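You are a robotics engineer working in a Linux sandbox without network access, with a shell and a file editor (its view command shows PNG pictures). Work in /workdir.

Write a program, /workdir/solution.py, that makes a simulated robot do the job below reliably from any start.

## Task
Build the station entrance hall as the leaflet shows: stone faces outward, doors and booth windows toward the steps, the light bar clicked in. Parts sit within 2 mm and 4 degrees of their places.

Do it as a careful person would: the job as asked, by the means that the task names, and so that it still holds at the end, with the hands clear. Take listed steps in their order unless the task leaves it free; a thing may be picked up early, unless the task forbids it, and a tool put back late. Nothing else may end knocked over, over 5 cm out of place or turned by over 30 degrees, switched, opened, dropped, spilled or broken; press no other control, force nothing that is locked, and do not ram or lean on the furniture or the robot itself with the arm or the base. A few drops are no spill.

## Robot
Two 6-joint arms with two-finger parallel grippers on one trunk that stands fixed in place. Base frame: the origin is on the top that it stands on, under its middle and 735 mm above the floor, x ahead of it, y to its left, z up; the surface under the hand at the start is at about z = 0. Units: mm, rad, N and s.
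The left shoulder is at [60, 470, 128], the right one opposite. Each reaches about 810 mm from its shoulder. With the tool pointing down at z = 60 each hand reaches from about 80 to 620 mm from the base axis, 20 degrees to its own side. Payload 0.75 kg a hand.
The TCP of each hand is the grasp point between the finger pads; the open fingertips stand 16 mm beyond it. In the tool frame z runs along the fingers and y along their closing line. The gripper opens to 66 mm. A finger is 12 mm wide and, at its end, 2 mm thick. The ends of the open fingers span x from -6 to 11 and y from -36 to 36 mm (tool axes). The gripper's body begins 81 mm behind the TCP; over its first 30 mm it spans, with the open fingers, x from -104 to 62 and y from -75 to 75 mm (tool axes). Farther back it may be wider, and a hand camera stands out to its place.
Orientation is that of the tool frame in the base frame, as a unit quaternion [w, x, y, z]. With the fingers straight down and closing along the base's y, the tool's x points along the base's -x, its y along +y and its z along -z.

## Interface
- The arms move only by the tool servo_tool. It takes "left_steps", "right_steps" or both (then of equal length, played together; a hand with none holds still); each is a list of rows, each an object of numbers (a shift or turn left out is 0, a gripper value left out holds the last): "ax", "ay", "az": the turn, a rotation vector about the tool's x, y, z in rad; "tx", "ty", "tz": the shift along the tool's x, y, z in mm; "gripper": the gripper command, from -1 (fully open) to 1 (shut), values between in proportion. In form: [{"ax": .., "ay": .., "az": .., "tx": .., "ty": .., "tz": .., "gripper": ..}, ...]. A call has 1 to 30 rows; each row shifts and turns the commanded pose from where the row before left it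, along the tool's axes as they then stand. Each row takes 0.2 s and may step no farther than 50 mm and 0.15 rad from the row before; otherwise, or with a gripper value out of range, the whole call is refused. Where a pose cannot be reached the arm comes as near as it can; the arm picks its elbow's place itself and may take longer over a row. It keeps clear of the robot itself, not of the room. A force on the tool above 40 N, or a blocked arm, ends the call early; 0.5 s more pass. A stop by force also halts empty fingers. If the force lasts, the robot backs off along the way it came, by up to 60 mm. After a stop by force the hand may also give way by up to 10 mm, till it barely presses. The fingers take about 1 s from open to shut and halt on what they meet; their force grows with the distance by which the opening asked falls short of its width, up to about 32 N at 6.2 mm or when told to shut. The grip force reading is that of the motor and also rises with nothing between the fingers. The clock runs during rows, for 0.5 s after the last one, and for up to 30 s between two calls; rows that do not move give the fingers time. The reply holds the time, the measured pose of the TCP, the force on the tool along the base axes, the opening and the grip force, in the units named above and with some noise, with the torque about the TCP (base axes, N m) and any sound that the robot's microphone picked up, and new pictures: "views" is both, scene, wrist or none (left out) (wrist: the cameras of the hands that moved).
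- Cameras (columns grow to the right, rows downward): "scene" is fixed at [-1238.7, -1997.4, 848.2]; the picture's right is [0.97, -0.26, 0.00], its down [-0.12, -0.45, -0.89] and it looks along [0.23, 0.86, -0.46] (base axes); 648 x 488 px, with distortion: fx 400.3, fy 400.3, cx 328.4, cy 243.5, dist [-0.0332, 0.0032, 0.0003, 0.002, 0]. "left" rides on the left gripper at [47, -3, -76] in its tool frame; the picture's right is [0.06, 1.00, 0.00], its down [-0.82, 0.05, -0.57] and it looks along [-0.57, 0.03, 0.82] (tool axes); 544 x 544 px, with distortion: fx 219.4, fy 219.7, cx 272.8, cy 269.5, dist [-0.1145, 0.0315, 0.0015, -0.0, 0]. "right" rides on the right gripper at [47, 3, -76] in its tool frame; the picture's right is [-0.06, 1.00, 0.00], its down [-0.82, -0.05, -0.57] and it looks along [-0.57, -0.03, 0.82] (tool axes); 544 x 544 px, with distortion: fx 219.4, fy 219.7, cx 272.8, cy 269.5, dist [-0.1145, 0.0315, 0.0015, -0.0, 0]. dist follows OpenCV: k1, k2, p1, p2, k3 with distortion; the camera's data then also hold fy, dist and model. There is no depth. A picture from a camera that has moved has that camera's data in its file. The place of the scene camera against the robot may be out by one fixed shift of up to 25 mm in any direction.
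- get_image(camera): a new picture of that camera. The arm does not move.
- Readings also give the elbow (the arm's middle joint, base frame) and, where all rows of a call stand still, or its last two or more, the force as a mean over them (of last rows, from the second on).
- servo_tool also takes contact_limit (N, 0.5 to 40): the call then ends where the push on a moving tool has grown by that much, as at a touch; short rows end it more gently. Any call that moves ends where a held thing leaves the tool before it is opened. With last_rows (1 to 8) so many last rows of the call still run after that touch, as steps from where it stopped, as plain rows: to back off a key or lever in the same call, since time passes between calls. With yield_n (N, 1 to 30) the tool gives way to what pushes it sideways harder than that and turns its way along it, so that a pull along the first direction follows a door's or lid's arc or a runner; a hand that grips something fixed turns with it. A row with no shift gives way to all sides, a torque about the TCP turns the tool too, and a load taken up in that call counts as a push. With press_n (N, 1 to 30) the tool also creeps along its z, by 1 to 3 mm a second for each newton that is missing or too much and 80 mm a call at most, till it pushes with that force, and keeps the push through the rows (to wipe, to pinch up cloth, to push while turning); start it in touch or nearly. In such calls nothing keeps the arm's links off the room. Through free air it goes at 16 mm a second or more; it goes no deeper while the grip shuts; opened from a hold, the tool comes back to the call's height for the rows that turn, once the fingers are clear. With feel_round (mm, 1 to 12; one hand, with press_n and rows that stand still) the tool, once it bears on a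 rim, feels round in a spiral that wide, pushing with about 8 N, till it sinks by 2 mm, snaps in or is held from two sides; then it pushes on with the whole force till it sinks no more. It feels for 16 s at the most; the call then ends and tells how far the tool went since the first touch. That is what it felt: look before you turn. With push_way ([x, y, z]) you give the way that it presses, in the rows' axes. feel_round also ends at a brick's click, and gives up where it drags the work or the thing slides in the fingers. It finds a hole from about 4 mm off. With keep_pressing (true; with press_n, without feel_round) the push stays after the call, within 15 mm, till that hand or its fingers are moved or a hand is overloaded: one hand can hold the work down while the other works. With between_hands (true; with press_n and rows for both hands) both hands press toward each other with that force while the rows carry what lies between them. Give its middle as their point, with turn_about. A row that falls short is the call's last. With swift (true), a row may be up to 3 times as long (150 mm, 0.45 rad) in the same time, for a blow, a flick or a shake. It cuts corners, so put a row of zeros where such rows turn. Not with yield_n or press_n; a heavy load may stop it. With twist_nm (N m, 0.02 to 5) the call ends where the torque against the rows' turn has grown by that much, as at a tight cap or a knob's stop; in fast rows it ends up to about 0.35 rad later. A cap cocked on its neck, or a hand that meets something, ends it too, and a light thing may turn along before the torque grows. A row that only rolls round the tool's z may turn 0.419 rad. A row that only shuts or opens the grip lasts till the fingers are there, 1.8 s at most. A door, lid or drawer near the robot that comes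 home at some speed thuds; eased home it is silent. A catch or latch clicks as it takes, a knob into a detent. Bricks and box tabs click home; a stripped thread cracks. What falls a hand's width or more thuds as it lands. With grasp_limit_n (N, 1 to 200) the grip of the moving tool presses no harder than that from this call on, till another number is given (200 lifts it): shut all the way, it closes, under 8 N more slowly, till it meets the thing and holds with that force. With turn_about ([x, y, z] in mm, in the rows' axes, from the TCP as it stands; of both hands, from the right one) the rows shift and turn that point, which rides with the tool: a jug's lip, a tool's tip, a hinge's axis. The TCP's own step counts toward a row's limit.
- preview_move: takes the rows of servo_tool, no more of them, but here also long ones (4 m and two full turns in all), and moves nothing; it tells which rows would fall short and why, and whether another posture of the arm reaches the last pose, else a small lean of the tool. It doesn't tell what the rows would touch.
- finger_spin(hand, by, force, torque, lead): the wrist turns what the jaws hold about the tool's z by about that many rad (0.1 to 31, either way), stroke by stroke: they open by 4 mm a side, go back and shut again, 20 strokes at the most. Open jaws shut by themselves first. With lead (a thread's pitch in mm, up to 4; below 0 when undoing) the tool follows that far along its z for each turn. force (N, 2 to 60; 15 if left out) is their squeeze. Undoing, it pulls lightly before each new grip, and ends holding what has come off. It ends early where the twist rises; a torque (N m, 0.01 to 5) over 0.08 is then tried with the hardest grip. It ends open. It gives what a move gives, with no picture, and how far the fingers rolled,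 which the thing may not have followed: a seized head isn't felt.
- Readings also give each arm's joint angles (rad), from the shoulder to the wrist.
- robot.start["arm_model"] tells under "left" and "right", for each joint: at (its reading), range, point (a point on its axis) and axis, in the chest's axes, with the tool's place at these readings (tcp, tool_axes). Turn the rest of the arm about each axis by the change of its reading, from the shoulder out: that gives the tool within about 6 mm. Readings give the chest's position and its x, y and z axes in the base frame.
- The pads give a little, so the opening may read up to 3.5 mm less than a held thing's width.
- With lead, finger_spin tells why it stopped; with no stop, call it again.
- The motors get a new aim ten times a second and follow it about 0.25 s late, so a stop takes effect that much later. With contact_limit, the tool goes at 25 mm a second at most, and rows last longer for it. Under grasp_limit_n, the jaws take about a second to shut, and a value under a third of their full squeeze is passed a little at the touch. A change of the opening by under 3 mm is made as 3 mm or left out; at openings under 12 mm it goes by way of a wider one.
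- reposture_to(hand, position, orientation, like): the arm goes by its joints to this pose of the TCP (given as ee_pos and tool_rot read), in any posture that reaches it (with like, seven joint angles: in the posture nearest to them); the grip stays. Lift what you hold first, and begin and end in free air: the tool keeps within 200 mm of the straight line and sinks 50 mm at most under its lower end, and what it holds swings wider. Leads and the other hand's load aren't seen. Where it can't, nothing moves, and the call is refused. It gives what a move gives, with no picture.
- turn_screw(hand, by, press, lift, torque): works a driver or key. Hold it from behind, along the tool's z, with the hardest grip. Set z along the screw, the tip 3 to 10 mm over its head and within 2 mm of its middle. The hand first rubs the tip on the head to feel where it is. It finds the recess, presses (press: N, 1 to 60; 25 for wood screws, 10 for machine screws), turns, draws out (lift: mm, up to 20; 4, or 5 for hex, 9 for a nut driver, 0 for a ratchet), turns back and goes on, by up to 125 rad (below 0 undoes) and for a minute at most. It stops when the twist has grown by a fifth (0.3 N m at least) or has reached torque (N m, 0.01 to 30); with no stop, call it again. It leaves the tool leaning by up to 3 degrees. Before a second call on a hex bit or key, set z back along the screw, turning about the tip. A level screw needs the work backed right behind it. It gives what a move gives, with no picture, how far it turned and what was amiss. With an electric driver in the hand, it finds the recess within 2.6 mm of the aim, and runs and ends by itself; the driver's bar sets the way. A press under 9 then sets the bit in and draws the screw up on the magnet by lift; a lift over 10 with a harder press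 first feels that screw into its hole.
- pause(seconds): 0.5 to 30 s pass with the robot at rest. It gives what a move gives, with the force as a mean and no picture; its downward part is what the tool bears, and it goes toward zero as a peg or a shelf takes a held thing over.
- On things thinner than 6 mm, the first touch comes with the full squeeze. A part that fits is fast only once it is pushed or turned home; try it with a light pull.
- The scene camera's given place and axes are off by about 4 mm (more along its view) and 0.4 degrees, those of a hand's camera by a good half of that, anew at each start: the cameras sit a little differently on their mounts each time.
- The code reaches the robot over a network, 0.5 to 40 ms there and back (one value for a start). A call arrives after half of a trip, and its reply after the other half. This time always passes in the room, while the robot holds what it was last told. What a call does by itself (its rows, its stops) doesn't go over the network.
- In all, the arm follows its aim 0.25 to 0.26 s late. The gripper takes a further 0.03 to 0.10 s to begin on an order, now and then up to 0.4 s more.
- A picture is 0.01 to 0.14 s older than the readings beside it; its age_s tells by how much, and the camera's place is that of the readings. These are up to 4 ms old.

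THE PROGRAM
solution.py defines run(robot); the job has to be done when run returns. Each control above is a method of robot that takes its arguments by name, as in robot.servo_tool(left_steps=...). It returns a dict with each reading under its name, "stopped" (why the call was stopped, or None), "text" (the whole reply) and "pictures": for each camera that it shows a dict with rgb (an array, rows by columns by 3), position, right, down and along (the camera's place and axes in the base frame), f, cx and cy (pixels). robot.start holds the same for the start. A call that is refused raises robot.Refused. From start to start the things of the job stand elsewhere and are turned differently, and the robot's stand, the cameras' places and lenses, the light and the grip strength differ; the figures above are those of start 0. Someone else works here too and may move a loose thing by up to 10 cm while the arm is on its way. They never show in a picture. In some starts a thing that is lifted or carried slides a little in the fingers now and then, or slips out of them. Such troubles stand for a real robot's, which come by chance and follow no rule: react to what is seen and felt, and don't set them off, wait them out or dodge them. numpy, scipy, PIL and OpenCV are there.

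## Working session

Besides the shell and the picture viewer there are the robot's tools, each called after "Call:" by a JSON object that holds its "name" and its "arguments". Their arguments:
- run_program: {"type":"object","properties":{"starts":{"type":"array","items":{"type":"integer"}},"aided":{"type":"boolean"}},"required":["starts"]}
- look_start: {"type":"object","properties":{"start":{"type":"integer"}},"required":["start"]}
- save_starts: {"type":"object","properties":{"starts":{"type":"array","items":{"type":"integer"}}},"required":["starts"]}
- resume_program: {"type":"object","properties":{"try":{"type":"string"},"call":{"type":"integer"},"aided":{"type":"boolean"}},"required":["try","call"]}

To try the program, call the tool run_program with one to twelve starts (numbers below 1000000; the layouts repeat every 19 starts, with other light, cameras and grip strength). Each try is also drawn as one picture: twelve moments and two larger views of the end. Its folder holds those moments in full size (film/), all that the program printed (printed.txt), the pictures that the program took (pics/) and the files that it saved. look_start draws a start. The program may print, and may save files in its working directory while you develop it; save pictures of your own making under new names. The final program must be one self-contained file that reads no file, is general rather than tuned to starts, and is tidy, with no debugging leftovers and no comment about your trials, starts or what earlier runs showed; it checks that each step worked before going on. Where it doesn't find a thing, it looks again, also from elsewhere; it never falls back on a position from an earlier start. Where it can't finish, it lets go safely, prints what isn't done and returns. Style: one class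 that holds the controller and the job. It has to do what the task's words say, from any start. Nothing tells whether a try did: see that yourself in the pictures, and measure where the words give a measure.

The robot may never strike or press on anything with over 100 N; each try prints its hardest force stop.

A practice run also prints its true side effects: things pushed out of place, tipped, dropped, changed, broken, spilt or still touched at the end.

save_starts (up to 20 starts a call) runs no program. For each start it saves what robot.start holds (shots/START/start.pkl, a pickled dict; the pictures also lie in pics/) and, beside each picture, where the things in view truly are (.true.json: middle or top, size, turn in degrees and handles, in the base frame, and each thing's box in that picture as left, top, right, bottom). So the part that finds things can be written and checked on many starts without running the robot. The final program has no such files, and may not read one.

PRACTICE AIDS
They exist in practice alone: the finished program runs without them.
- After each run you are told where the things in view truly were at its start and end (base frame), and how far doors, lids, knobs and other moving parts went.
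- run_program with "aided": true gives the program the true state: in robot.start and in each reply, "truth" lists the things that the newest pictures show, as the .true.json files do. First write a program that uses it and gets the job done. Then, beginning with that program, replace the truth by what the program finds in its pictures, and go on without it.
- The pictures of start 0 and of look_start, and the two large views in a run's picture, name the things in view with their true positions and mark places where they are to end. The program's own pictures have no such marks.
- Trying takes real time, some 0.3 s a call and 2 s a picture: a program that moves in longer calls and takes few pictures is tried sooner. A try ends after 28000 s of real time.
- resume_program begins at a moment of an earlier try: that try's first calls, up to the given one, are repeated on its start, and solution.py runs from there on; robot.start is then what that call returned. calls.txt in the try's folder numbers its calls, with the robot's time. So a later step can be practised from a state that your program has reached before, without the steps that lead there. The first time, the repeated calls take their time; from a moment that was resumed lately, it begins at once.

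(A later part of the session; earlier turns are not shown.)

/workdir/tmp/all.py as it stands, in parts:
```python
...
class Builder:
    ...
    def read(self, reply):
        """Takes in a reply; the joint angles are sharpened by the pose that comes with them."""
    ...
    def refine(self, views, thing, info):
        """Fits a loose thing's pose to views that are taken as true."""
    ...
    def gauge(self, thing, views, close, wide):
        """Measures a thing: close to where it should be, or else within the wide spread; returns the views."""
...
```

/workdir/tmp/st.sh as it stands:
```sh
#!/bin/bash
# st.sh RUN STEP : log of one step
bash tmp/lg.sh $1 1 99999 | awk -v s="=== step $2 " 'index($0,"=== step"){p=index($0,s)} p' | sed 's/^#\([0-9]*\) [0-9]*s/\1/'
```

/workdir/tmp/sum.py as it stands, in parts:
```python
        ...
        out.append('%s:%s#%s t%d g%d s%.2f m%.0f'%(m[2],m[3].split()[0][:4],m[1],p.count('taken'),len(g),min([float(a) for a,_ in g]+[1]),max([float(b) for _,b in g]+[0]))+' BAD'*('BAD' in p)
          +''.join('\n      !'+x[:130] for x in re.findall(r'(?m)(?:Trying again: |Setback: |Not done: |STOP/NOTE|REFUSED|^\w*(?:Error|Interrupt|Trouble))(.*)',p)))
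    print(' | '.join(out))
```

```bash
cd /workdir && for r in 58 65 59 61 71; do echo == $r; grep -n "Setback\|STOP/NOTE\|VERIFY" runs/041_start$r/log.txt | cut -c1-200; done; grep -A45 "step 1 bench" runs/041_start58/log.txt | cut -c1-200
```

```text
== 58
61:Setback: no grip was found for the bench.
408:   #783 STOP/NOTE None | heard: snap
== 65
167:   #338 STOP/NOTE None | right hand out of reach, approached as far as the arm can: row 2 (row 2: joint 3 at its end (1 is at the shoulder); short by 7.0 mm and 0.017 rad)
168:Setback: the arm fell short.
473:   #838 STOP/NOTE None | heard: snap
517:Setback: the turret is no longer where it was.
== 59
26:Setback: the light bar is no longer where it was.
423:   #756 STOP/NOTE None | heard: snap
== 61
366:   #715 STOP/NOTE None | heard: snap
376:Setback: the roof is no longer where it was.
== 71
425:   #773 STOP/NOTE None | heard: snap
#132 204s c54 === step 1 bench
#142 226s c56 inspect bench merit 0.68 share 0.62 front 0.0 at (451.2 43.6 17.4) yaw 31.8 tilt 0.0 truth [451.  42.  18.] -148 0
#144 234s c60 take right window wall point [ 0  0 84] axis [0. 1. 0.] cost 0.4 tool z [-0.03  0.34 -0.94] x [-0.08  0.94  0.34]
#148 244s c60   refine share 0.87 n 155 [0.5 -0.3 1.8 | 0.0 0.0 -0.3]
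#150 246s c61   refine share 0.84 n 143 [0.0 -0.2 0.1 | 0.0 0.0 0.1]
#157 253s c61   taken opening 4.6 [-0.2 0.0 0.2 | -0.0 -0.0 -0.0]
#158 254s c61 set down at [ 240. -230.    9.] up [0. 0. 1.]
#162 268s c62   gauge n 91 *0.76/1.8(1.3) 0.74/2.3(4.3) change [-0.5 1.1 -0.5 | 0.5 0.2 -0.0] cams 0.7/0.87 low 0.85/41/bench
           at (226.4 -215.1 86.1) yaw 84.7 tilt 1.0 truth [ 228. -215.   85.] 85 1
Setback: no grip was found for the bench.
#174 283s c65 inspect bench merit 0.83 share 0.75 front 0.0 at (451.8 42.8 18.7) yaw -147.9 tilt 0.0 truth [451.  42.  18.] -148 0
#174 283s c66 take right bench point [0 0 8] axis [-0. -1. -0.] cost 8.4 tool z [ 0.1   0.33 -0.94] x [-0.29 -0.89 -0.34]
#178 291s c67   refine share 0.74 n 74 [-0.2 0.1 -0.3 | 0.0 0.0 -0.2]
#180 293s c67   refine share 0.73 n 82 [0.0 0.2 0.2 | 0.0 0.0 0.0]
#185 298s c67   taken opening 12.9 [-0.0 -0.0 -0.2 | -11.2 -0.0 -30.9]
#186 299s c67 set down at [ 130. -296.    0.] up [0. 0. 1.]
#190 308s c68   gauge n 41 *0.73/0.1(2.7) 0.73/0.1(4.1) change [-1.6 -0.0 2.7 | 0.1 0.0 -0.2] cams 0.0/0.00
           at (115.9 -271.6 36.9) yaw 176.8 tilt 2.0 truth [ 116. -271.   38.] 177 2
#202 324s c70 inspect bench merit 0.89 share 0.79 front 0.0 at (113.3 -270.6 8.7) yaw 175.4 tilt 0.0 truth [ 114. -270.    9.] 176 0
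#202 324s c71 take right bench point [ 0  0 10] axis [1. 0. 0.] cost 0.0 tool z [ 0.  0. -1.] x [ 0.01 -1.    0.  ]
#206 332s c71   refine share 0.82 n 58 [0.1 0.3 -0.2 | 0.0 0.0 -0.1]
#208 334s c71   refine share 0.67 n 74 [-0.2 -0.4 -0.1 | 0.0 0.0 -0.1]
#212 338s c71   taken opening 33.1 [1.3 -0.0 -0.3 | 0.0 -0.1 0.0]
#218 352s c72   watch from [ 51. 229. 153.] 2
#220 352s c74   gauge n 65 *0.60/1.1(0.5) 0.47/1.1(1.1) 0.59/1.1(0.8) change [-0.5 0.1 0.1 | -0.0 0.6 0.0] cams 0.5/0.88 1.2/0.63 low 0.78/65/bench
           at (366.9 -158.0 45.8) yaw 90.1 tilt 1.6 truth [ 367. -158.   45.] 90 2 goal [-3.1 -2.5 21.3 | -0.8 1.4 0.1]
#221 355s c74   bring to 11.0 -> [-1.6 -1.0 5.8 | -0.3 0.6 -0.0] F [ 0.3 -0.2  1.5]
#222 356s c74   bring to 9.0 -> [0.3 1.2 8.1 | -0.1 0.0 0.1] F [-0.1 -0.1 -2. ]
#224 356s c75   gauge n 64 *0.60/0.8(0.5) 0.56/0.7(8.6) 0.60/0.8(1.6) change [0.2 0.1 -0.5 | -0.0 0.0 0.0] cams 0.4/0.88 1.2/0.81 low 0.80/61/bench
           at (371.1 -154.6 32.0) yaw 90.0 tilt 0.1 truth [ 371. -154.   32.] 90 0 goal [0.9 1.3 7.5 | -0.1 0.1 0.0]
#225 358s c75   bring to 3.5 -> [-0.3 -0.0 4.3 | 0.1 -0.1 0.0] F [2.9 3.5 0.5]
#226 359s c75   bring to 1.8 -> [-0.6 -0.9 0.4 | -0.2 0.1 -0.0] F [ 0.6 -0.1  2.1]
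#227 360s c75   bring to 0.0 -> [-0.6 -0.1 -0.3 | -0.0 0.1 0.1] F [-2.3 -5.2  1. ]
#229 362s c75   press False (0.0 0.0 -0.2)F6 (0.0 -0.1 0.0)F1
#231 362s c77   gauge n 63 *0.59/0.8(0.4) 0.59/0.8(0.7) 0.59/0.8(0.7) change [-0.4 0.1 0.3 | -0.0 0.7 -0.0] cams 0.6/0.86 0.8/0.82 low 0.76/45/bench
           at (369.5 -155.6 24.7) yaw 89.9 tilt 1.0 truth [ 369. -156.   25.] 90 0 goal [-0.6 0.3 0.2 | 0.0 1.0 -0.1]
#236 366s c78   gauge n 80 *0.75/1.2(0.4) 0.75/1.3(0.6) 0.62/1.3(5.1) change [-0.3 0.2 -0.1 | -0.2 0.6 0.0] cams 0.5/0.89 0.8/0.80 low 0.79/67/bench
           at (369.8 -155.7 24.3) yaw 90.0 tilt 0.6 truth [ 369. -156.   25.] 90 0 goal [-0.3 0.2 -0.1 | -0.2 0.6 0.0]
#236 366s c78 === step 2 booth
#244 384s c81 inspect booth merit 0.99 share 0.89 front 9.4 at (130.8 -203.0 16.6) yaw 56.5 tilt 0.0 truth [ 132. -203.   18.] 57 0
#244 384s c82 take right booth point [ 0  0 30] axis [-1. -0. -0.] cost 0.1 tool z [ 0.15 -0.08 -0.98] x [ 0.87 -0.47  0.17]
#248 394s c82   refine share 0.89 n 19 [-0.0 0.0 0.2 | 0.0 0.0 0.1]
#250 395s c82   refine share 0.79 n 23 [-0.1 -0.1 0.2 | 0.0 0.0 0.1]
#252 397s c82   taken opening 30.8 [-0.9 -0.0 -0.3 | 0.0 -0.1 0.0]
#258 415s c83   watch from [-211.   91.  151.] 2
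#260 415s c84   gauge n 64 *0.78/1.2(0.7) 0.78/1.2(0.9) 0.75/1.4(3.8) change [0.2 0.2 0.6 | 0.0 0.9 0.0] cams 0.6/0.87 1.4/0.69 low 0.73/74/bench
```

```bash
cd /workdir && cat tmp/pk.sh; bash tmp/pk.sh 041_start58 15 | cut -c1-200 | head -90
```

```text
#!/bin/bash
# pk.sh RUN STEP : pecks of one step, compactly
bash tmp/st.sh $1 $2 | python -c "
import sys,re
o=''
for l in sys.stdin:
    m=re.match(r'(\d+) bring to (\S+) -> \[(\S+) (\S+) (\S+) \| (\S+) (\S+) (\S+)\] F \[ *(\S+) +(\S+) +(\S+?) *\]',l)
    if m: o+=' %s>(%s %s %s)'%(m[2],m[3],m[4],m[5])+('F%d'%float(m[11]) if float(m[11])>3.5 else '')
    elif l.startswith(' at'): o+=' '+re.sub(r'yaw (\S+) tilt \S+ ',r'\1 ',l.strip())
    elif 'gauge' in l: o+='\n'+l.split()[0]+' '+re.search(r'\*\S+',l)[0]
    elif 'refine' not in l: o+='\n'+l.strip()
print(o)"

795 === step 15 roof
805 inspect roof merit 1.05 share 0.89 front 0.0 at (474.2 -539.5 32.4) yaw 140.2 tilt 0.0 truth [ 474. -539. 31.] -40 0
805 take right roof point [ 0 0 38] axis [1. 0. 0.] cost 0.0 tool z [ 0. 0. -1.] x [-0.57 -0.82 0. ]
813 taken opening 31.5 [-0.8 0.0 0.5 | -0.0 -0.2 -0.0]
818 watch from [ 62. 212. 76.] 2
820 *0.85/3.1(1.1) at (349.1 -198.7 175.3) -89.7 truth [ 348. -200. 175.] 90 1 goal [-3.0 0.5 20.1 | -1.4 -0.1 0.3] 10.8>(-3.3 0.7 7.2) 8.8>(-0.8 -0.5 6.7)
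824 *0.86/2.8(1.2) at (351.3 -199.9 161.4) -89.8 truth [ 351. -202. 162.] 90 0 goal [-0.6 0.1 6.2 | 0.1 -0.2 0.2] 3.4>(-0.1 -1.8 3.3) 1.7>(0.8 -1.4 2.8)F5 7.9>(-0.2 -2.4 7.4) 3.4>(0.1 -1.2 2.8) 1.7>(-
833 press False (-0.4 0.0 -1.0)F6 (-0.3 -0.3 -1.0)F1
835 *0.79/2.8(2.7) at (351.6 -201.9 157.2) -89.8 truth [ 351. -205. 157.] 90 1 goal [0.0 -1.5 2.0 | 1.2 -0.5 0.1] 7.8>(-0.6 -2.0 9.1) 8.8>(0.2 -0.8 8.0)
839 *0.86/2.9(3.3) at (352.1 -201.9 162.7) -89.5 truth [ 351. -204. 163.] 90 2 goal [-0.1 -1.4 7.6 | 1.3 1.1 0.5] 3.3>(0.9 -0.9 4.8) 1.6>(1.2 -4.2 2.6)F4 0.2>(1.3 -1.8 2.1)F7 0.1>(1.4 -1.7 1.5)F6
845 press False (-0.7 -1.1 -1.1)F6 (-0.5 -1.3 -1.0)F1
847 *0.85/2.8(5.0) at (352.5 -204.8 155.9) -90.8 truth [ 352. -207. 156.] 89 1 goal [0.8 -4.6 0.7 | 0.3 0.2 -0.8] 7.8>(0.5 -4.8 7.1) 8.8>(1.8 -0.6 8.0)
851 *0.85/2.8(5.4) at (353.9 -201.3 162.7) -90.5 truth [ 353. -204. 163.] 89 2 goal [1.9 -0.3 7.5 | 2.2 0.2 -0.5] 3.2>(1.3 -1.8 3.0) 1.5>(3.4 2.7 3.8) 0.1>(1.2 1.1 3.1) 7.7>(0.7 -1.4 7.7) 3.2>(0.9 -0.
859 press False (-0.7 -0.3 -0.9)F4 (-0.8 -0.5 -0.8)F-1
861 *0.84/2.9(5.3) at (353.1 -200.8 156.4) -90.4 truth [ 353. -203. 156.] 89 0 goal [1.2 -0.6 1.2 | 0.2 0.0 -0.5] 7.7>(1.0 -0.5 9.1) 8.7>(3.0 -0.7 9.3)
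865 *0.86/3.0(4.5) at (355.2 -202.2 163.9) -90.5 truth [ 355. -203. 164.] 89 2 goal [3.2 -1.3 8.7 | 1.5 0.5 -0.5] 3.2>(1.3 -2.9 3.9) 1.5>(0.7 -1.6 2.0)F5 -0.0>(0.9 -0.8 1.8)
870 press False (-0.1 -1.3 -1.2)F7 (-0.4 -1.8 -1.1)F1
872 *0.85/2.9(5.9) at (352.6 -202.3 156.4) -90.5 truth [ 352. -205. 156.] 90 0 goal [0.8 -2.2 1.2 | 0.1 0.0 -0.5] 7.6>(0.5 -2.4 7.6) 8.6>(1.1 -1.5 8.1)
876 *0.85/2.8(5.7) at (352.3 -203.0 162.2) -90.7 truth [ 352. -205. 162.] 89 1 goal [0.8 -2.5 7.0 | 1.2 -0.7 -0.7] 3.3>(1.1 -1.0 3.8) 1.6>(0.9 -0.7 4.0) 0.2>(1.5 -0.1 2.1)F6 0.1>(1.6 -0.3 1.5)F6
882 press False (-0.6 -1.3 -1.1)F7 (-0.9 -1.9 -1.2)F1
884 *0.84/2.7(7.0) at (351.8 -203.2 155.6) -90.0 truth [ 351. -205. 156.] 90 1 goal [0.0 -3.0 0.5 | 0.4 0.2 -0.0] 7.9>(-0.0 -3.1 8.1) 8.9>(0.7 -1.4 8.0)
888 *0.85/2.8(6.5) at (352.0 -201.6 162.8) -90.1 truth [ 351. -204. 163.] 90 2 goal [0.8 -1.1 7.6 | 1.3 -1.7 -0.1] 3.4>(-1.1 -0.6 4.0) 1.7>(0.8 -0.3 2.2)F6 0.2>(0.9 -0.2 2.0)F8
893 press False (-0.5 -1.4 -1.2)F5 (-0.9 -1.8 -1.0)F-1
895 *0.80/2.8(7.8) at (351.8 -202.7 157.0) -90.6 truth [ 351. -205. 157.] 90 1 goal [0.2 -2.3 1.8 | 1.0 -0.4 -0.6] 7.8>(-0.2 -2.5 8.9) 8.8>(0.4 1.2 8.5)
899 *0.85/2.9(7.3) at (352.3 -200.3 164.1) -90.2 truth [ 352. -202. 163.] 90 2 goal [-0.2 0.4 8.9 | 1.6 1.4 -0.2] 3.3>(1.2 -3.8 4.7) 1.6>(1.2 -3.7 4.0)F6 7.8>(0.1 -3.7 6.8) 3.3>(2.7 -3.8 3.6)F6 7.8>(-
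907 *0.85/2.9(7.0) at (353.9 -202.4 162.9) -91.1 truth [ 354. -205. 163.] 89 2 goal [2.0 -1.4 7.8 | 2.3 0.3 -1.1] 3.2>(3.0 -1.0 3.2) 1.5>(2.0 -1.4 1.3)F4 0.0>(1.4 -0.3 2.2)
912 press False (-0.4 -1.7 -0.8)F7 (-0.1 -2.2 -0.9)F3
914 *0.80/2.8(6.9) at (353.4 -204.2 156.6) -90.5 truth [ 353. -206. 157.] 90 1 goal [1.9 -3.8 1.4 | 0.7 -0.3 -0.5] 7.7>(2.0 -3.8 8.0) 8.7>(1.9 -1.8 7.4)
918 *0.86/2.8(7.2) at (353.8 -201.9 162.8) -90.3 truth [ 353. -204. 163.] 90 1 goal [1.6 -1.8 7.6 | -0.0 0.9 -0.3] 3.2>(0.4 -1.3 3.7) 1.5>(-0.4 -0.8 2.2) -0.0>(2.7 -0.8 2.1)
923 press False (-0.3 -1.1 -1.1)F4 (-0.3 -1.6 -1.0)F-0
925 *0.82/2.8(7.4) at (354.0 -202.1 156.7) -90.5 truth [ 354. -205. 156.] 90 0 goal [2.1 -1.9 1.6 | 0.3 0.1 -0.5] 1.5>(1.7 -1.2 1.2)
928 *0.84/2.7(6.9) at (353.5 -201.4 156.7) -90.1 truth [ 353. -204. 156.] 90 0 goal [1.6 -1.3 1.5 | -0.2 0.1 -0.1] 1.5>(1.0 0.5 1.7)
931 *0.81/2.8(6.7) at (353.2 -200.3 157.0) -90.2 truth [ 353. -202. 156.] 90 0 goal [1.2 -0.1 1.8 | 0.3 -0.1 -0.2] 1.8>(0.9 -0.4 1.7)
934 *0.84/2.8(6.7) at (352.9 -200.1 156.6) -89.8 truth [ 353. -202. 156.] 90 0 goal [0.9 -0.1 1.4 | -0.2 -0.1 0.2] 1.4>(-0.0 1.0 2.0)
937 *0.76/2.7(5.9) at (352.1 -201.5 157.5) -89.8 truth [ 352. -201. 156.] 90 0 goal [0.5 -1.3 2.3 | 0.4 -0.6 0.1]
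942 *0.86/2.8(2.1) at (352.3 -200.0 155.2) -90.0 truth [ 352. -202. 155.] 90 0 goal [0.3 0.0 0.0 | -0.1 -0.1 0.0]
```

```bash
cd /workdir && sed -n 158,185p runs/041_start65/log.txt | cut -c1-210; for r in 1052 58 59 61 62 64 65 67 71; do echo == $r; sed -n '/step 98/,$p' runs/041_start$r/log.txt | grep -v "^  *at \|refine\|wall\|column\|watch" | cut -c1-170; done
```

```text
#320 473s c106   bring to 0.0 -> [0.1 0.5 0.1 | 0.1 -0.0 0.2] F [ 0.1 -0.6  1.4]
#322 475s c106   press False (0.1 -0.1 -0.4)F8 (0.3 -0.1 -0.3)F1
#324 475s c107   gauge n 87 *0.81/1.5(0.7) 0.81/1.5(0.8) 0.80/1.8(1.0) change [-0.3 -0.6 0.1 | -0.3 0.1 -0.1] cams 0.7/0.68 0.3/0.82 low 0.49/34/bench
           at (370.3 -119.1 66.2) yaw -179.9 tilt 0.1 truth [ 370. -120.   66.] -180 0 goal [0.3 0.7 0.2 | 0.1 0.1 0.1]
#329 480s c109   gauge n 96 *0.82/1.2(0.4) 0.75/1.2(2.1) 0.79/1.4(2.7) change [-0.3 -0.2 0.1 | -0.1 0.1 -0.3] cams 0.6/0.78 0.2/0.82 low 0.42/29/bench
           at (369.8 -119.9 66.0) yaw 179.7 tilt 0.2 truth [ 369. -120.   66.] -180 0 goal [-0.3 -0.2 0.1 | -0.1 0.1 -0.3]
#329 480s c109 === step 5 side wall
#332 488s c110 take right side wall point [ 0  0 84] axis [0. 1. 0.] cost 0.1 tool z [ 0.    0.17 -0.98] x [0.01 0.98 0.17]
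#337 499s c110   refine share 0.84 n 42 [0.6 0.8 0.7 | 0.0 0.0 -0.1]
   #338 STOP/NOTE None | right hand out of reach, approached as far as the arm can: row 2 (row 2: joint 3 at its end (1 is at the shoulder); short by 7.0 mm and 0.017 rad)
Setback: the arm fell short.
#348 518s c112 inspect side wall merit 0.94 share 0.82 front 0.3 at (294.5 86.1 59.4) yaw -89.7 tilt 0.0 truth [295.  85.  59.] -90 0
#350 524s c113 take right side wall point [ 0  0 84] axis [-0. -1. -0.] cost 0.4 tool z [ 0.    0.34 -0.94] x [-0.01 -0.94 -0.34]
#354 531s c113   refine share 0.78 n 60 [-0.2 -0.1 -0.2 | 0.0 0.0 -0.9]
#356 532s c113   refine share 0.76 n 79 [-0.1 0.3 0.0 | 0.0 0.0 0.4]
#361 537s c113   taken opening 4.6 [0.6 -0.0 -0.8 | 0.0 0.2 -0.0]
#367 553s c115   watch from [-74. 177. 141.] 2
#369 553s c117   gauge n 96 *0.66/1.3(1.3) 0.66/1.3(1.3) 0.64/1.4(1.3) change [1.2 0.6 0.4 | 0.4 -0.2 -0.3] cams 0.6/0.80 1.1/0.80 low 0.58/41/bench
           at (361.7 -276.8 91.8) yaw -0.1 tilt 1.6 truth [ 362. -277.   92.] 0 1 goal [-8.3 5.1 25.9 | 1.6 0.0 -0.1]
#370 556s c117   bring to 11.0 -> [-7.6 0.8 10.7 | 0.6 -0.5 0.1] F [ 0.8 -0.1  1.3]
#371 558s c117   bring to 9.0 -> [-1.8 -0.7 9.5 | -0.2 0.1 0.2] F [-3.7 -1.4 -0.8]
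#373 558s c119   gauge n 62 *0.70/1.5(0.6) 0.70/1.6(0.8) 0.70/1.6(1.0) change [-0.4 0.5 0.1 | 0.4 0.3 -0.4] cams 0.6/0.76 1.1/0.79 low 0.54/41/bench
           at (368.2 -281.0 75.8) yaw 0.2 tilt 0.4 truth [ 369. -281.   76.] 1 1 goal [-2.1 -0.8 9.8 | -0.1 0.3 0.2]
#374 560s c119   bring to 3.5 -> [0.5 0.2 5.0 | 0.1 -0.3 0.0] F [0.2 0.  2.9]
#375 562s c119   bring to 1.8 -> [-0.1 1.1 4.4 | 0.5 -0.2 0.0] F [-0.4 -0.9  6.9]
#376 562s c119   bring to 8.0 -> [-2.1 -0.4 8.7 | 0.2 0.1 0.0] F [-0.6 -0.3 -2.3]
#377 563s c119   bring to 3.5 -> [1.3 0.5 4.9 | 0.2 -0.7 -0.1] F [-0.4 -1.5  8. ]
#378 564s c119   bring to 8.0 -> [-1.9 1.4 9.7 | 0.4 0.0 -0.1] F [ 0.5  0.6 -1.2]
== 1052
#881 1315s c299 === step 98 final
#894 1343s c303     ceiling frame share 0.73 n 189 [-0.3 0.2 -0.0 | 0.1 -0.8 0.4]
#894 1343s c303     light bar share 0.00 n 0 [0.0 0.0 0.0 | 0.0 0.0 0.0]
#894 1343s c303     roof share 0.86 n 252 [0.7 0.3 -0.1 | -0.1 -0.1 0.1]
#894 1343s c303     turret share 0.76 n 76 [0.2 0.1 0.2 | 0.0 0.0 0.1]
#894 1343s c303     dome share 0.83 n 20 [0.0 0.0 0.1 | 0.0 0.0 -0.0]
#894 1343s c303 take right roof point [ 0  0 38] axis [1. 0. 0.] cost 0.0 tool z [ 0. -0. -1.] x [ 1.   -0.03  0.  ]
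#903 1359s c304   taken opening 31.6 [-0.0 -0.0 -0.3 | 0.0 0.1 0.0]
#907 1365s c308   gauge n 366 *0.85/2.9(1.0) 0.87/3.1(1.0) 0.59/3.0(2.7) change [0.1 0.4 0.5 | -0.2 0.2 -0.1] cams 0.7/0.83 0.3/0.85 low 0.59/46/turret
#910 1370s c312   gauge n 366 *0.86/3.1(0.3) 0.86/3.1(0.3) 0.71/3.1(3.4) change [0.0 -0.1 0.1 | -0.0 -0.2 -0.1] cams 1.6/0.82 0.9/0.84 low 0.58/45/turret
#913 1375s c316   gauge n 367 *0.86/3.0(0.4) 0.86/3.0(0.4) 0.63/3.0(3.2) change [0.0 0.0 -0.2 | 0.1 -0.0 -0.1] cams 1.1/0.82 0.5/0.83 low 0.59/46/turret
#916 1380s c320   gauge n 365 *0.87/3.1(0.2) 0.86/3.1(0.2) 0.55/3.0(2.7) change [0.0 -0.1 0.1 | 0.0 -0.0 -0.1] cams 0.9/0.83 0.7/0.84 low 0.57/46/turret
#919 1384s c324   gauge n 360 *0.86/3.0(0.3) 0.86/3.0(0.3) 0.59/3.1(4.1) change [0.0 0.0 -0.1 | 0.1 -0.1 -0.1] cams 1.1/0.82 0.4/0.83 low 0.60/46/turret
#922 1392s c324 straight False
#936 1423s c327     ceiling frame share 0.67 n 169 [-0.2 -0.3 -0.1 | 0.2 -0.5 0.0]
#936 1423s c327     light bar share 0.00 n 0 [0.0 0.0 0.0 | 0.0 0.0 0.0]
#936 1423s c327     roof share 0.84 n 277 [-0.3 -0.8 -0.1 | -0.1 -0.1 -0.2]
#936 1423s c327     turret share 0.76 n 76 [-0.8 -1.0 0.2 | 0.0 -0.0 0.1]
#936 1423s c327     dome share 0.83 n 20 [-0.9 -1.1 0.1 | 0.0 0.0 -0.0]
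#936 1423s c327 take right roof point [ 0  0 38] axis [-1. -0. -0.] cost 0.0 tool z [ 0. -0. -1.] x [-1.    0.04 -0.  ]
#947 1438s c328   taken opening 31.6 [-1.2 0.0 -0.7 | -0.0 -0.2 0.0]
#951 1444s c332   gauge n 369 *0.82/3.1(0.8) 0.83/3.1(0.7) 0.80/3.1(2.3) change [0.5 0.4 -0.2 | 0.3 -0.1 -0.1] cams 0.9/0.74 0.4/0.84 low 0.55/46/turret
#954 1451s c332 straight False
#954 1451s c332 === step 98 final
#967 1477s c336     ceiling frame share 0.69 n 184 [-0.2 -0.2 -0.1 | 0.2 -0.6 0.2]
#967 1477s c336     light bar share 0.00 n 0 [0.0 0.0 0.0 | 0.0 0.0 0.0]
#967 1477s c336     roof share 0.85 n 267 [-0.4 -0.6 -0.0 | -0.1 -0.1 -0.1]
#967 1477s c336     turret share 0.78 n 77 [-0.6 -0.7 0.2 | 0.0 -0.0 0.1]
#967 1477s c336     dome share 0.86 n 19 [-0.8 -0.7 0.1 | 0.0 0.0 -0.0]
#967 1477s c336 straight True
== 58
#1029 1472s c363 === step 98 final
#1042 1498s c367     ceiling frame share 0.77 n 192 [-0.1 -0.7 0.1 | 0.1 -0.1 -0.1]
#1042 1498s c367     light bar share 0.00 n 0 [0.0 0.0 0.0 | 0.0 0.0 0.0]
#1042 1498s c367     roof share 0.88 n 264 [0.7 -0.8 0.0 | -0.1 -0.0 -0.4]
#1042 1498s c367     turret share 0.84 n 70 [0.1 -1.0 0.4 | 0.0 0.0 -0.0]
#1042 1498s c367     dome share 0.84 n 20 [-0.0 -1.0 0.2 | 0.0 -0.0 0.0]
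#1042 1498s c367 take right roof point [ 0  0 38] axis [-1. -0. -0.] cost 0.0 tool z [ 0. -0. -1.] x [-1.   -0.08 -0.  ]
#1052 1513s c367   taken opening 31.5 [-0.3 -0.0 -1.0 | 0.0 -0.2 -0.0]
#1056 1518s c372   gauge n 355 *0.82/2.9(1.3) 0.82/2.9(1.1) 0.59/2.9(3.2) change [-0.2 0.0 0.8 | 0.1 -0.3 -0.1] cams 0.8/0.78 0.2/0.79 low 0.57/34/door w
#1059 1525s c372 straight False
#1072 1549s c376     ceiling frame share 0.76 n 189 [-0.1 -0.5 0.0 | 0.1 -0.2 -0.1]
#1072 1549s c376     light bar share 0.00 n 0 [0.0 0.0 0.0 | 0.0 0.0 0.0]
#1072 1549s c376     roof share 0.87 n 254 [0.6 -0.1 0.0 | -0.1 -0.0 -0.3]
#1072 1549s c376     turret share 0.82 n 69 [0.0 0.1 0.4 | 0.0 -0.0 0.0]
#1072 1549s c376     dome share 0.84 n 20 [-0.1 0.1 0.1 | 0.0 -0.0 0.0]
#1072 1549s c376 straight True
== 59
#900 1330s c325 === step 98 final
#913 1356s c329     ceiling frame share 0.79 n 196 [-0.5 0.3 -0.1 | -0.0 -0.7 0.3]
#913 1356s c329     light bar share 0.00 n 0 [0.0 0.0 0.0 | 0.0 0.0 0.0]
#913 1356s c329     roof share 0.88 n 255 [0.4 0.3 -0.2 | -0.1 -0.1 -0.1]
#913 1356s c329     turret share 0.83 n 77 [0.4 0.1 0.2 | 0.1 0.0 0.1]
#913 1356s c329     dome share 0.85 n 19 [0.3 0.3 0.1 | -0.0 -0.0 -0.0]
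#913 1356s c329 take right roof point [ 0  0 38] axis [-1. -0. -0.] cost 0.0 tool z [ 0. -0. -1.] x [-1.  0. -0.]
#924 1372s c329   taken opening 31.4 [-1.2 -0.0 0.4 | 0.0 -0.1 -0.0]
#928 1378s c334   gauge n 370 *0.84/1.9(1.3) 0.83/2.0(1.4) 0.78/2.0(0.9) change [0.9 0.3 0.4 | 0.2 -0.6 0.3] cams 1.1/0.80 0.7/0.84 low 0.61/47/turret
#931 1383s c338   gauge n 379 *0.84/2.3(0.5) 0.83/2.2(0.5) 0.84/2.2(0.8) change [0.0 0.3 0.1 | 0.1 0.0 0.2] cams 1.0/0.80 0.3/0.84 low 0.61/47/turret
#934 1390s c338 straight False
#947 1415s c342     ceiling frame share 0.78 n 186 [-0.3 -0.2 -0.0 | 0.1 -0.6 0.2]
#947 1415s c342     light bar share 0.00 n 0 [0.0 0.0 0.0 | 0.0 0.0 0.0]
#947 1415s c342     roof share 0.88 n 248 [0.6 0.0 -0.2 | -0.1 -0.1 -0.2]
#947 1415s c342     turret share 0.82 n 77 [0.4 -0.1 0.2 | 0.0 0.0 0.1]
#947 1415s c342     dome share 0.84 n 19 [0.3 -0.1 0.0 | -0.0 0.0 -0.0]
#947 1415s c342 straight True
== 61
#866 1292s c296 === step 98 final
#879 1318s c300     ceiling frame share 0.71 n 189 [-0.4 0.3 -0.1 | 0.1 -0.5 -0.1]
#879 1318s c300     light bar share 0.00 n 0 [0.0 0.0 0.0 | 0.0 0.0 -0.0]
#879 1318s c300     roof share 0.86 n 257 [0.0 0.3 -0.0 | -0.1 -0.1 -0.2]
#879 1318s c300     turret share 0.73 n 75 [0.1 0.2 0.2 | 0.0 -0.0 0.1]
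#879 1318s c300     dome share 0.81 n 20 [-0.5 0.4 0.1 | 0.0 -0.0 0.0]
#879 1318s c300 take right roof point [ 0  0 38] axis [-1. -0. -0.] cost 0.0 tool z [ 0. -0. -1.] x [-1.   -0.06 -0.  ]
#887 1331s c301   taken opening 31.5 [-0.8 -0.0 -0.4 | 0.0 -0.1 0.0]
#891 1338s c306   gauge n 360 *0.81/2.8(2.3) 0.81/2.8(2.4) 0.54/2.9(2.9) change [0.0 0.2 1.6 | 0.3 -0.3 0.0] cams 0.8/0.74 0.9/0.85 low 0.55/46/turret
#894 1345s c306 straight False
#907 1370s c310     ceiling frame share 0.70 n 187 [-0.3 -0.2 -0.0 | 0.3 -0.6 -0.1]
#907 1370s c310     light bar share 0.00 n 0 [0.0 0.0 0.0 | 0.0 0.0 -0.0]
#907 1370s c310     roof share 0.86 n 259 [-0.0 -0.7 -0.1 | -0.1 -0.0 -0.5]
#907 1370s c310     turret share 0.74 n 74 [-0.1 -0.9 0.3 | 0.1 0.0 0.1]
#907 1370s c310     dome share 0.83 n 20 [-0.3 -0.9 0.1 | 0.0 -0.0 0.0]
#907 1370s c310 straight True
== 62
#875 1264s c309 === step 98 final
#889 1297s c313     ceiling frame share 0.71 n 209 [-0.3 -0.4 0.1 | -0.2 -0.1 0.0]
#889 1297s c313     light bar share 0.00 n 0 [0.0 0.0 0.0 | -0.0 0.0 0.0]
#889 1297s c313     roof share 0.84 n 262 [0.2 -0.1 -0.5 | 0.1 -0.0 -0.0]
#889 1297s c313     turret share 0.76 n 77 [-0.1 -0.6 0.1 | 0.0 0.0 0.1]
#889 1297s c313     dome share 0.84 n 19 [0.1 -0.5 -0.0 | -0.0 -0.0 -0.0]
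#889 1297s c313 take right roof point [ 0  0 38] axis [-1. -0. -0.] cost 0.0 tool z [ 0.  0. -1.] x [-1.    0.01 -0.  ]
#899 1312s c314   taken opening 31.5 [0.3 -0.0 0.1 | 0.0 0.1 0.0]
#912 1334s c327 straight False
#925 1359s c331     ceiling frame share 0.71 n 199 [-0.5 -0.1 -0.1 | -0.1 -0.6 0.2]
#925 1359s c331     light bar share 0.00 n 0 [0.0 0.0 0.0 | -0.0 0.0 0.0]
#925 1359s c331     roof share 0.86 n 249 [0.6 -0.2 -0.3 | -0.1 -0.1 -0.2]
#925 1359s c331     turret share 0.77 n 77 [0.4 -0.2 0.2 | 0.0 -0.0 0.1]
#925 1359s c331     dome share 0.83 n 20 [0.5 -0.2 0.1 | 0.0 0.0 0.0]
#925 1359s c331 straight True
== 64
#904 1336s c304 === step 98 final
#918 1370s c308     ceiling frame share 0.71 n 197 [-0.1 0.2 0.0 | -0.0 -0.8 0.5]
#918 1370s c308     light bar share 0.00 n 0 [0.0 0.0 0.0 | 0.0 0.0 -0.0]
#918 1370s c308     roof share 0.83 n 254 [0.6 -0.2 -0.4 | -0.2 -0.1 0.1]
#918 1370s c308     turret share 0.71 n 77 [-0.0 0.2 0.2 | 0.0 -0.0 0.2]
#918 1370s c308     dome share 0.80 n 20 [-0.2 0.4 0.1 | -0.0 0.0 -0.0]
#918 1370s c308 take right roof point [ 0  0 38] axis [1. 0. 0.] cost 0.0 tool z [ 0. -0. -1.] x [ 1.   -0.02  0.  ]
#930 1389s c309   taken opening 31.7 [0.2 -0.0 0.1 | 0.0 0.3 -0.0]
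#934 1395s c314   gauge n 402 *0.83/3.2(1.2) 0.83/3.2(1.2) 0.84/3.2(1.3) change [-0.7 0.1 0.3 | 0.4 0.3 -0.1] cams 1.6/0.76 1.3/0.77 low 0.29/30/dome
#937 1400s c318   gauge n 384 *0.84/3.1(1.1) 0.84/3.1(1.1) 0.54/3.2(4.0) change [0.1 0.2 -0.3 | 0.4 -0.1 -0.1] cams 1.1/0.78 0.3/0.79 low 0.35/48/turret
#940 1407s c318 straight False
#954 1440s c322     ceiling frame share 0.64 n 157 [-0.3 0.1 -0.1 | 0.1 -0.7 0.1]
#954 1440s c322     light bar share 0.00 n 0 [0.0 0.0 0.0 | 0.0 0.0 -0.0]
#954 1440s c322     roof share 0.82 n 264 [-0.4 0.3 -0.1 | -0.1 -0.1 -0.2]
#954 1440s c322     turret share 0.61 n 75 [-0.4 -0.6 0.1 | 0.0 -0.0 -0.0]
#954 1440s c322     dome share 0.82 n 26 [-0.7 0.2 0.1 | -0.0 -0.0 -0.0]
#954 1440s c322 straight True
== 65
#1028 1504s c342 === step 98 final
#1041 1531s c346     ceiling frame share 0.75 n 191 [-0.2 0.1 -0.0 | 0.1 -0.7 0.2]
#1041 1531s c346     light bar share 0.00 n 0 [0.0 0.0 0.0 | 0.0 0.0 0.0]
#1041 1531s c346     roof share 0.88 n 253 [0.5 -0.3 -0.1 | -0.1 -0.1 -0.1]
#1041 1531s c346     turret share 0.83 n 76 [0.3 -0.6 0.2 | 0.0 0.0 0.1]
#1041 1531s c346     dome share 0.86 n 19 [0.3 -0.6 0.1 | 0.0 0.0 -0.0]
#1041 1531s c346 take right roof point [ 0  0 38] axis [-1. -0. -0.] cost 0.0 tool z [ 0. -0. -1.] x [-1.    0.02 -0.  ]
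#1053 1548s c346   taken opening 31.7 [1.1 -0.0 0.6 | 0.0 0.2 -0.0]
#1057 1554s c351   gauge n 387 *0.81/3.1(1.7) 0.81/3.1(1.6) 0.65/3.3(3.8) change [-1.5 0.1 -1.2 | -0.1 0.3 0.1] cams 1.2/0.76 0.8/0.83 low 0.55/45/turret
#1060 1559s c354   gauge n 379 *0.81/3.2(0.8) 0.81/3.2(0.8) 0.60/3.2(2.5) change [-0.0 0.0 0.4 | -0.1 -0.3 0.1] cams 1.1/0.75 0.4/0.83 low 0.54/44/turret
#1063 1566s c354 straight False
#1076 1591s c358     ceiling frame share 0.75 n 167 [-0.1 0.0 -0.0 | -0.0 -0.6 0.3]
#1076 1591s c358     light bar share 0.00 n 0 [0.0 0.0 0.0 | 0.0 0.0 0.0]
#1076 1591s c358     roof share 0.88 n 251 [0.8 0.5 -0.1 | -0.1 -0.0 0.1]
#1076 1591s c358     turret share 0.84 n 77 [0.7 0.4 0.2 | 0.0 0.0 0.2]
#1076 1591s c358     dome share 0.87 n 19 [0.6 0.3 0.1 | 0.0 -0.0 -0.0]
#1076 1591s c358 straight True
== 67
#930 1331s c325 === step 98 final
#943 1358s c329     ceiling frame share 0.73 n 177 [-0.3 -0.2 -0.1 | 0.1 -0.7 0.5]
#943 1358s c329     light bar share 0.00 n 0 [0.0 0.0 0.0 | 0.0 -0.0 -0.0]
#943 1358s c329     roof share 0.85 n 256 [0.5 -0.5 -0.1 | -0.1 -0.1 0.1]
#943 1358s c329     turret share 0.77 n 76 [-0.0 -0.6 0.1 | 0.0 -0.0 0.1]
#943 1358s c329     dome share 0.85 n 20 [0.0 -0.8 0.1 | -0.0 -0.0 -0.0]
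#943 1358s c329 take right roof point [ 0  0 38] axis [1. 0. 0.] cost 0.0 tool z [ 0. -0. -1.] x [ 1.   -0.03  0.  ]
#955 1377s c330   taken opening 31.7 [-0.4 0.0 -0.1 | -0.0 -0.0 0.0]
#959 1383s c335   gauge n 385 *0.86/3.2(2.8) 0.86/3.2(2.9) 0.68/3.2(2.9) change [-0.5 -0.1 2.3 | 0.1 0.3 -0.3] cams 0.7/0.83 0.2/0.82 low 0.59/29/dome
#962 1388s c338   gauge n 387 *0.86/3.2(0.5) 0.86/3.2(0.5) 0.59/3.4(3.6) change [0.0 0.0 -0.1 | 0.3 -0.1 -0.3] cams 1.0/0.83 0.3/0.82 low 0.61/47/turret
#965 1395s c338 straight False
#979 1427s c342     ceiling frame share 0.72 n 187 [-0.6 -0.1 -0.1 | 0.1 -0.7 0.3]
#979 1427s c342     light bar share 0.00 n 0 [0.0 0.0 0.0 | 0.0 -0.0 -0.0]
#979 1427s c342     roof share 0.85 n 255 [-0.2 -0.2 -0.2 | -0.1 -0.1 -0.2]
#979 1427s c342     turret share 0.77 n 76 [-0.7 -0.2 0.1 | 0.0 0.0 0.1]
#979 1427s c342     dome share 0.83 n 20 [-0.5 -0.2 0.0 | -0.0 -0.0 -0.0]
#979 1427s c342 straight True
== 71
#963 1441s c355 === step 98 final
#976 1469s c359     ceiling frame share 0.68 n 171 [-0.2 0.4 -0.1 | -0.1 -0.4 0.3]
#976 1469s c359     light bar share 0.00 n 0 [0.0 0.0 0.0 | 0.0 0.0 -0.0]
#976 1469s c359     roof share 0.80 n 234 [0.5 1.0 -0.5 | -0.4 -0.1 0.0]
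#976 1469s c359     turret share 0.70 n 74 [-0.2 0.8 0.4 | 0.0 -0.0 0.2]
#976 1469s c359     dome share 0.82 n 17 [-0.6 0.8 0.1 | -0.0 -0.0 -0.0]
#976 1469s c359 take right roof point [ 0  0 38] axis [-1. -0. -0.] cost 0.0 tool z [ 0.   -0.01 -1.  ] x [-1.    0.01 -0.  ]
#986 1484s c360   taken opening 31.5 [-0.0 0.0 0.0 | -0.0 0.0 0.0]
#990 1490s c364   gauge n 360 *0.77/2.8(1.1) 0.77/2.8(1.2) 0.51/2.9(2.0) change [0.5 0.2 0.4 | 0.4 -0.1 -0.1] cams 1.1/0.71 0.5/0.77 low 0.53/46/turret
#993 1497s c364 straight False
#1006 1523s c368     ceiling frame share 0.70 n 173 [-0.2 0.2 -0.1 | -0.1 -0.4 0.3]
#1006 1523s c368     light bar share 0.00 n 0 [0.0 0.0 0.0 | 0.0 0.0 -0.0]
#1006 1523s c368     roof share 0.81 n 229 [0.8 0.5 -0.3 | -0.2 0.0 0.3]
#1006 1523s c368     turret share 0.71 n 74 [0.2 0.3 0.4 | 0.0 -0.0 0.2]
#1006 1523s c368     dome share 0.81 n 17 [0.1 0.5 0.1 | 0.0 -0.0 -0.0]
#1006 1523s c368 straight True
```

```bash
cd /workdir && grep -h "Setback\|Trying again" runs/03[0-5]*/log.txt runs/035*/printed.txt runs/041*/log.txt 2>/dev/null | sed 's/Trying again: //; s/Setback: //' | sort | uniq -c | sort -rn | head -40; echo; grep "left the fingers\|does not sit well" runs/03[0-5]*/log.txt runs/035*/printed.txt runs/041*/log.txt | cut -c1-150; grep "leaves\|left the tool\|thud" runs/0[34]*/log.txt | cut -c1-200 | head -20
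```

```text
     33 the bench is not in sight.
     15 a pose is out of reach.
     13 no grip is found for the light bar.
     10 the side wall is not in sight.
      9 there is no clear way for the column.
      9 there is no clear way for the bench.
      8 no grip was found for the dome.
      7 there is no clear way for the side wall.
      7 the side wall has slid in the fingers.
      6 the window wall is not in sight.
      6 the booth has not stayed in its place.
      5 the light bar is no longer where it was.
      5 the bench is no longer where it was.
      5 no grip is found for the dome.
      5 no grip is found for the bench.
      4 the light bar is not in sight.
      4 the fingers did not get hold of the side wall.
      3 no grip was found for the bench.
      2 the turret is no longer where it was.
      2 the fingers did not get hold of the turret.
      2 the column does not go into its place.
      2 the bench does not go into its place.
      1 there is no clear way for the turret.
      1 the side wall is no longer where it was.
      1 the roof is no longer where it was.
      1 the light bar does not sit well in the fingers.
      1 the hand does not come to rest at the window wall.
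      1 the hand does not come to rest at the ceiling frame.
      1 the hand does not come to rest at the booth.
      1 the hand does not come to rest at the bench.
      1 the column has slid in the fingers.
      1 the ceiling frame does not go into its place.
      1 the bench does not sit well in the fingers.
      1 the arm was stopped on its way: stopped in row 9 (right hand): the held thing left the tool; the commanded pose is now the measured one.
      1 the arm was stopped on its way: stopped in row 27 (right hand): the held thing left the tool; the commanded pose is now the measured one.
      1 the arm fell short.

runs/035_start66/printed.txt:Setback: the bench does not sit well in the fingers.
runs/035_start71/printed.txt:Setback: the light bar does not sit well in the fingers.
runs/032_start11/log.txt:   #1213 STOP/NOTE None | heard: thud
runs/032_start11/log.txt:   #1214 STOP/NOTE None | heard: thud
runs/032_start15/log.txt:   #415 STOP/NOTE stopped in row 27 (right hand): the held thing left the tool; the commanded pose is now the measured one | stopped in row 27 (right hand): the held thing lef
runs/032_start15/log.txt:Setback: the arm was stopped on its way: stopped in row 27 (right hand): the held thing left the tool; the commanded pose is now the measured one.
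runs/032_start16/log.txt:   #557 STOP/NOTE stopped in row 9 (right hand): the held thing left the tool; the commanded pose is now the measured one | heard: thud / stopped in row 9 (right hand): the he
runs/032_start16/log.txt:Setback: the arm was stopped on its way: stopped in row 9 (right hand): the held thing left the tool; the commanded pose is now the measured one.
```

```bash
cd /workdir && python - <<'EOF'
import glob,re
# how far did parts slide at the first gauge after carrying?
for f in sorted(glob.glob('runs/034*/log.txt')+glob.glob('runs/041*/log.txt')+glob.glob('runs/031*/log.txt')):
    T=open(f).read(); out=[]
    for m in re.finditer(r'take (\w+) ([a-z ]+) point.*\n(?:.*refine.*\n)*.*taken.*\n(?:.*(?:watch|set down).*\n)+.*gauge.*?\*[0-9.]+/\S+?\(([0-9.]+)\)',T):
        if float(m[3])>3.5: out.append('%s %s'%(m[2][:6],m[3]))
    print(f.split('/')[1],out)
EOF
```

```text
031_start1 []
031_start10 ['door w 19.8', 'ceilin 6.8']
031_start12 []
031_start14 ['window 7.0', 'side w 5.4']
031_start16 []
031_start17 ['window 3.6', 'side w 7.3']
031_start2 []
031_start3 ['column 4.6']
031_start8 ['column 3.6']
031_start9 []
034_start20 []
034_start23 []
034_start24 []
034_start26 ['side w 4.1']
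034_start30 []
034_start32 []
034_start34 []
034_start35 ['ceilin 5.8']
034_start41 ['side w 3.9']
034_start56 []
041_start1052 []
041_start58 []
041_start59 ['window 4.8', 'side w 9.0']
041_start61 []
041_start62 []
041_start64 []
041_start65 []
041_start66 []
041_start67 ['column 3.8']
041_start71 []
```

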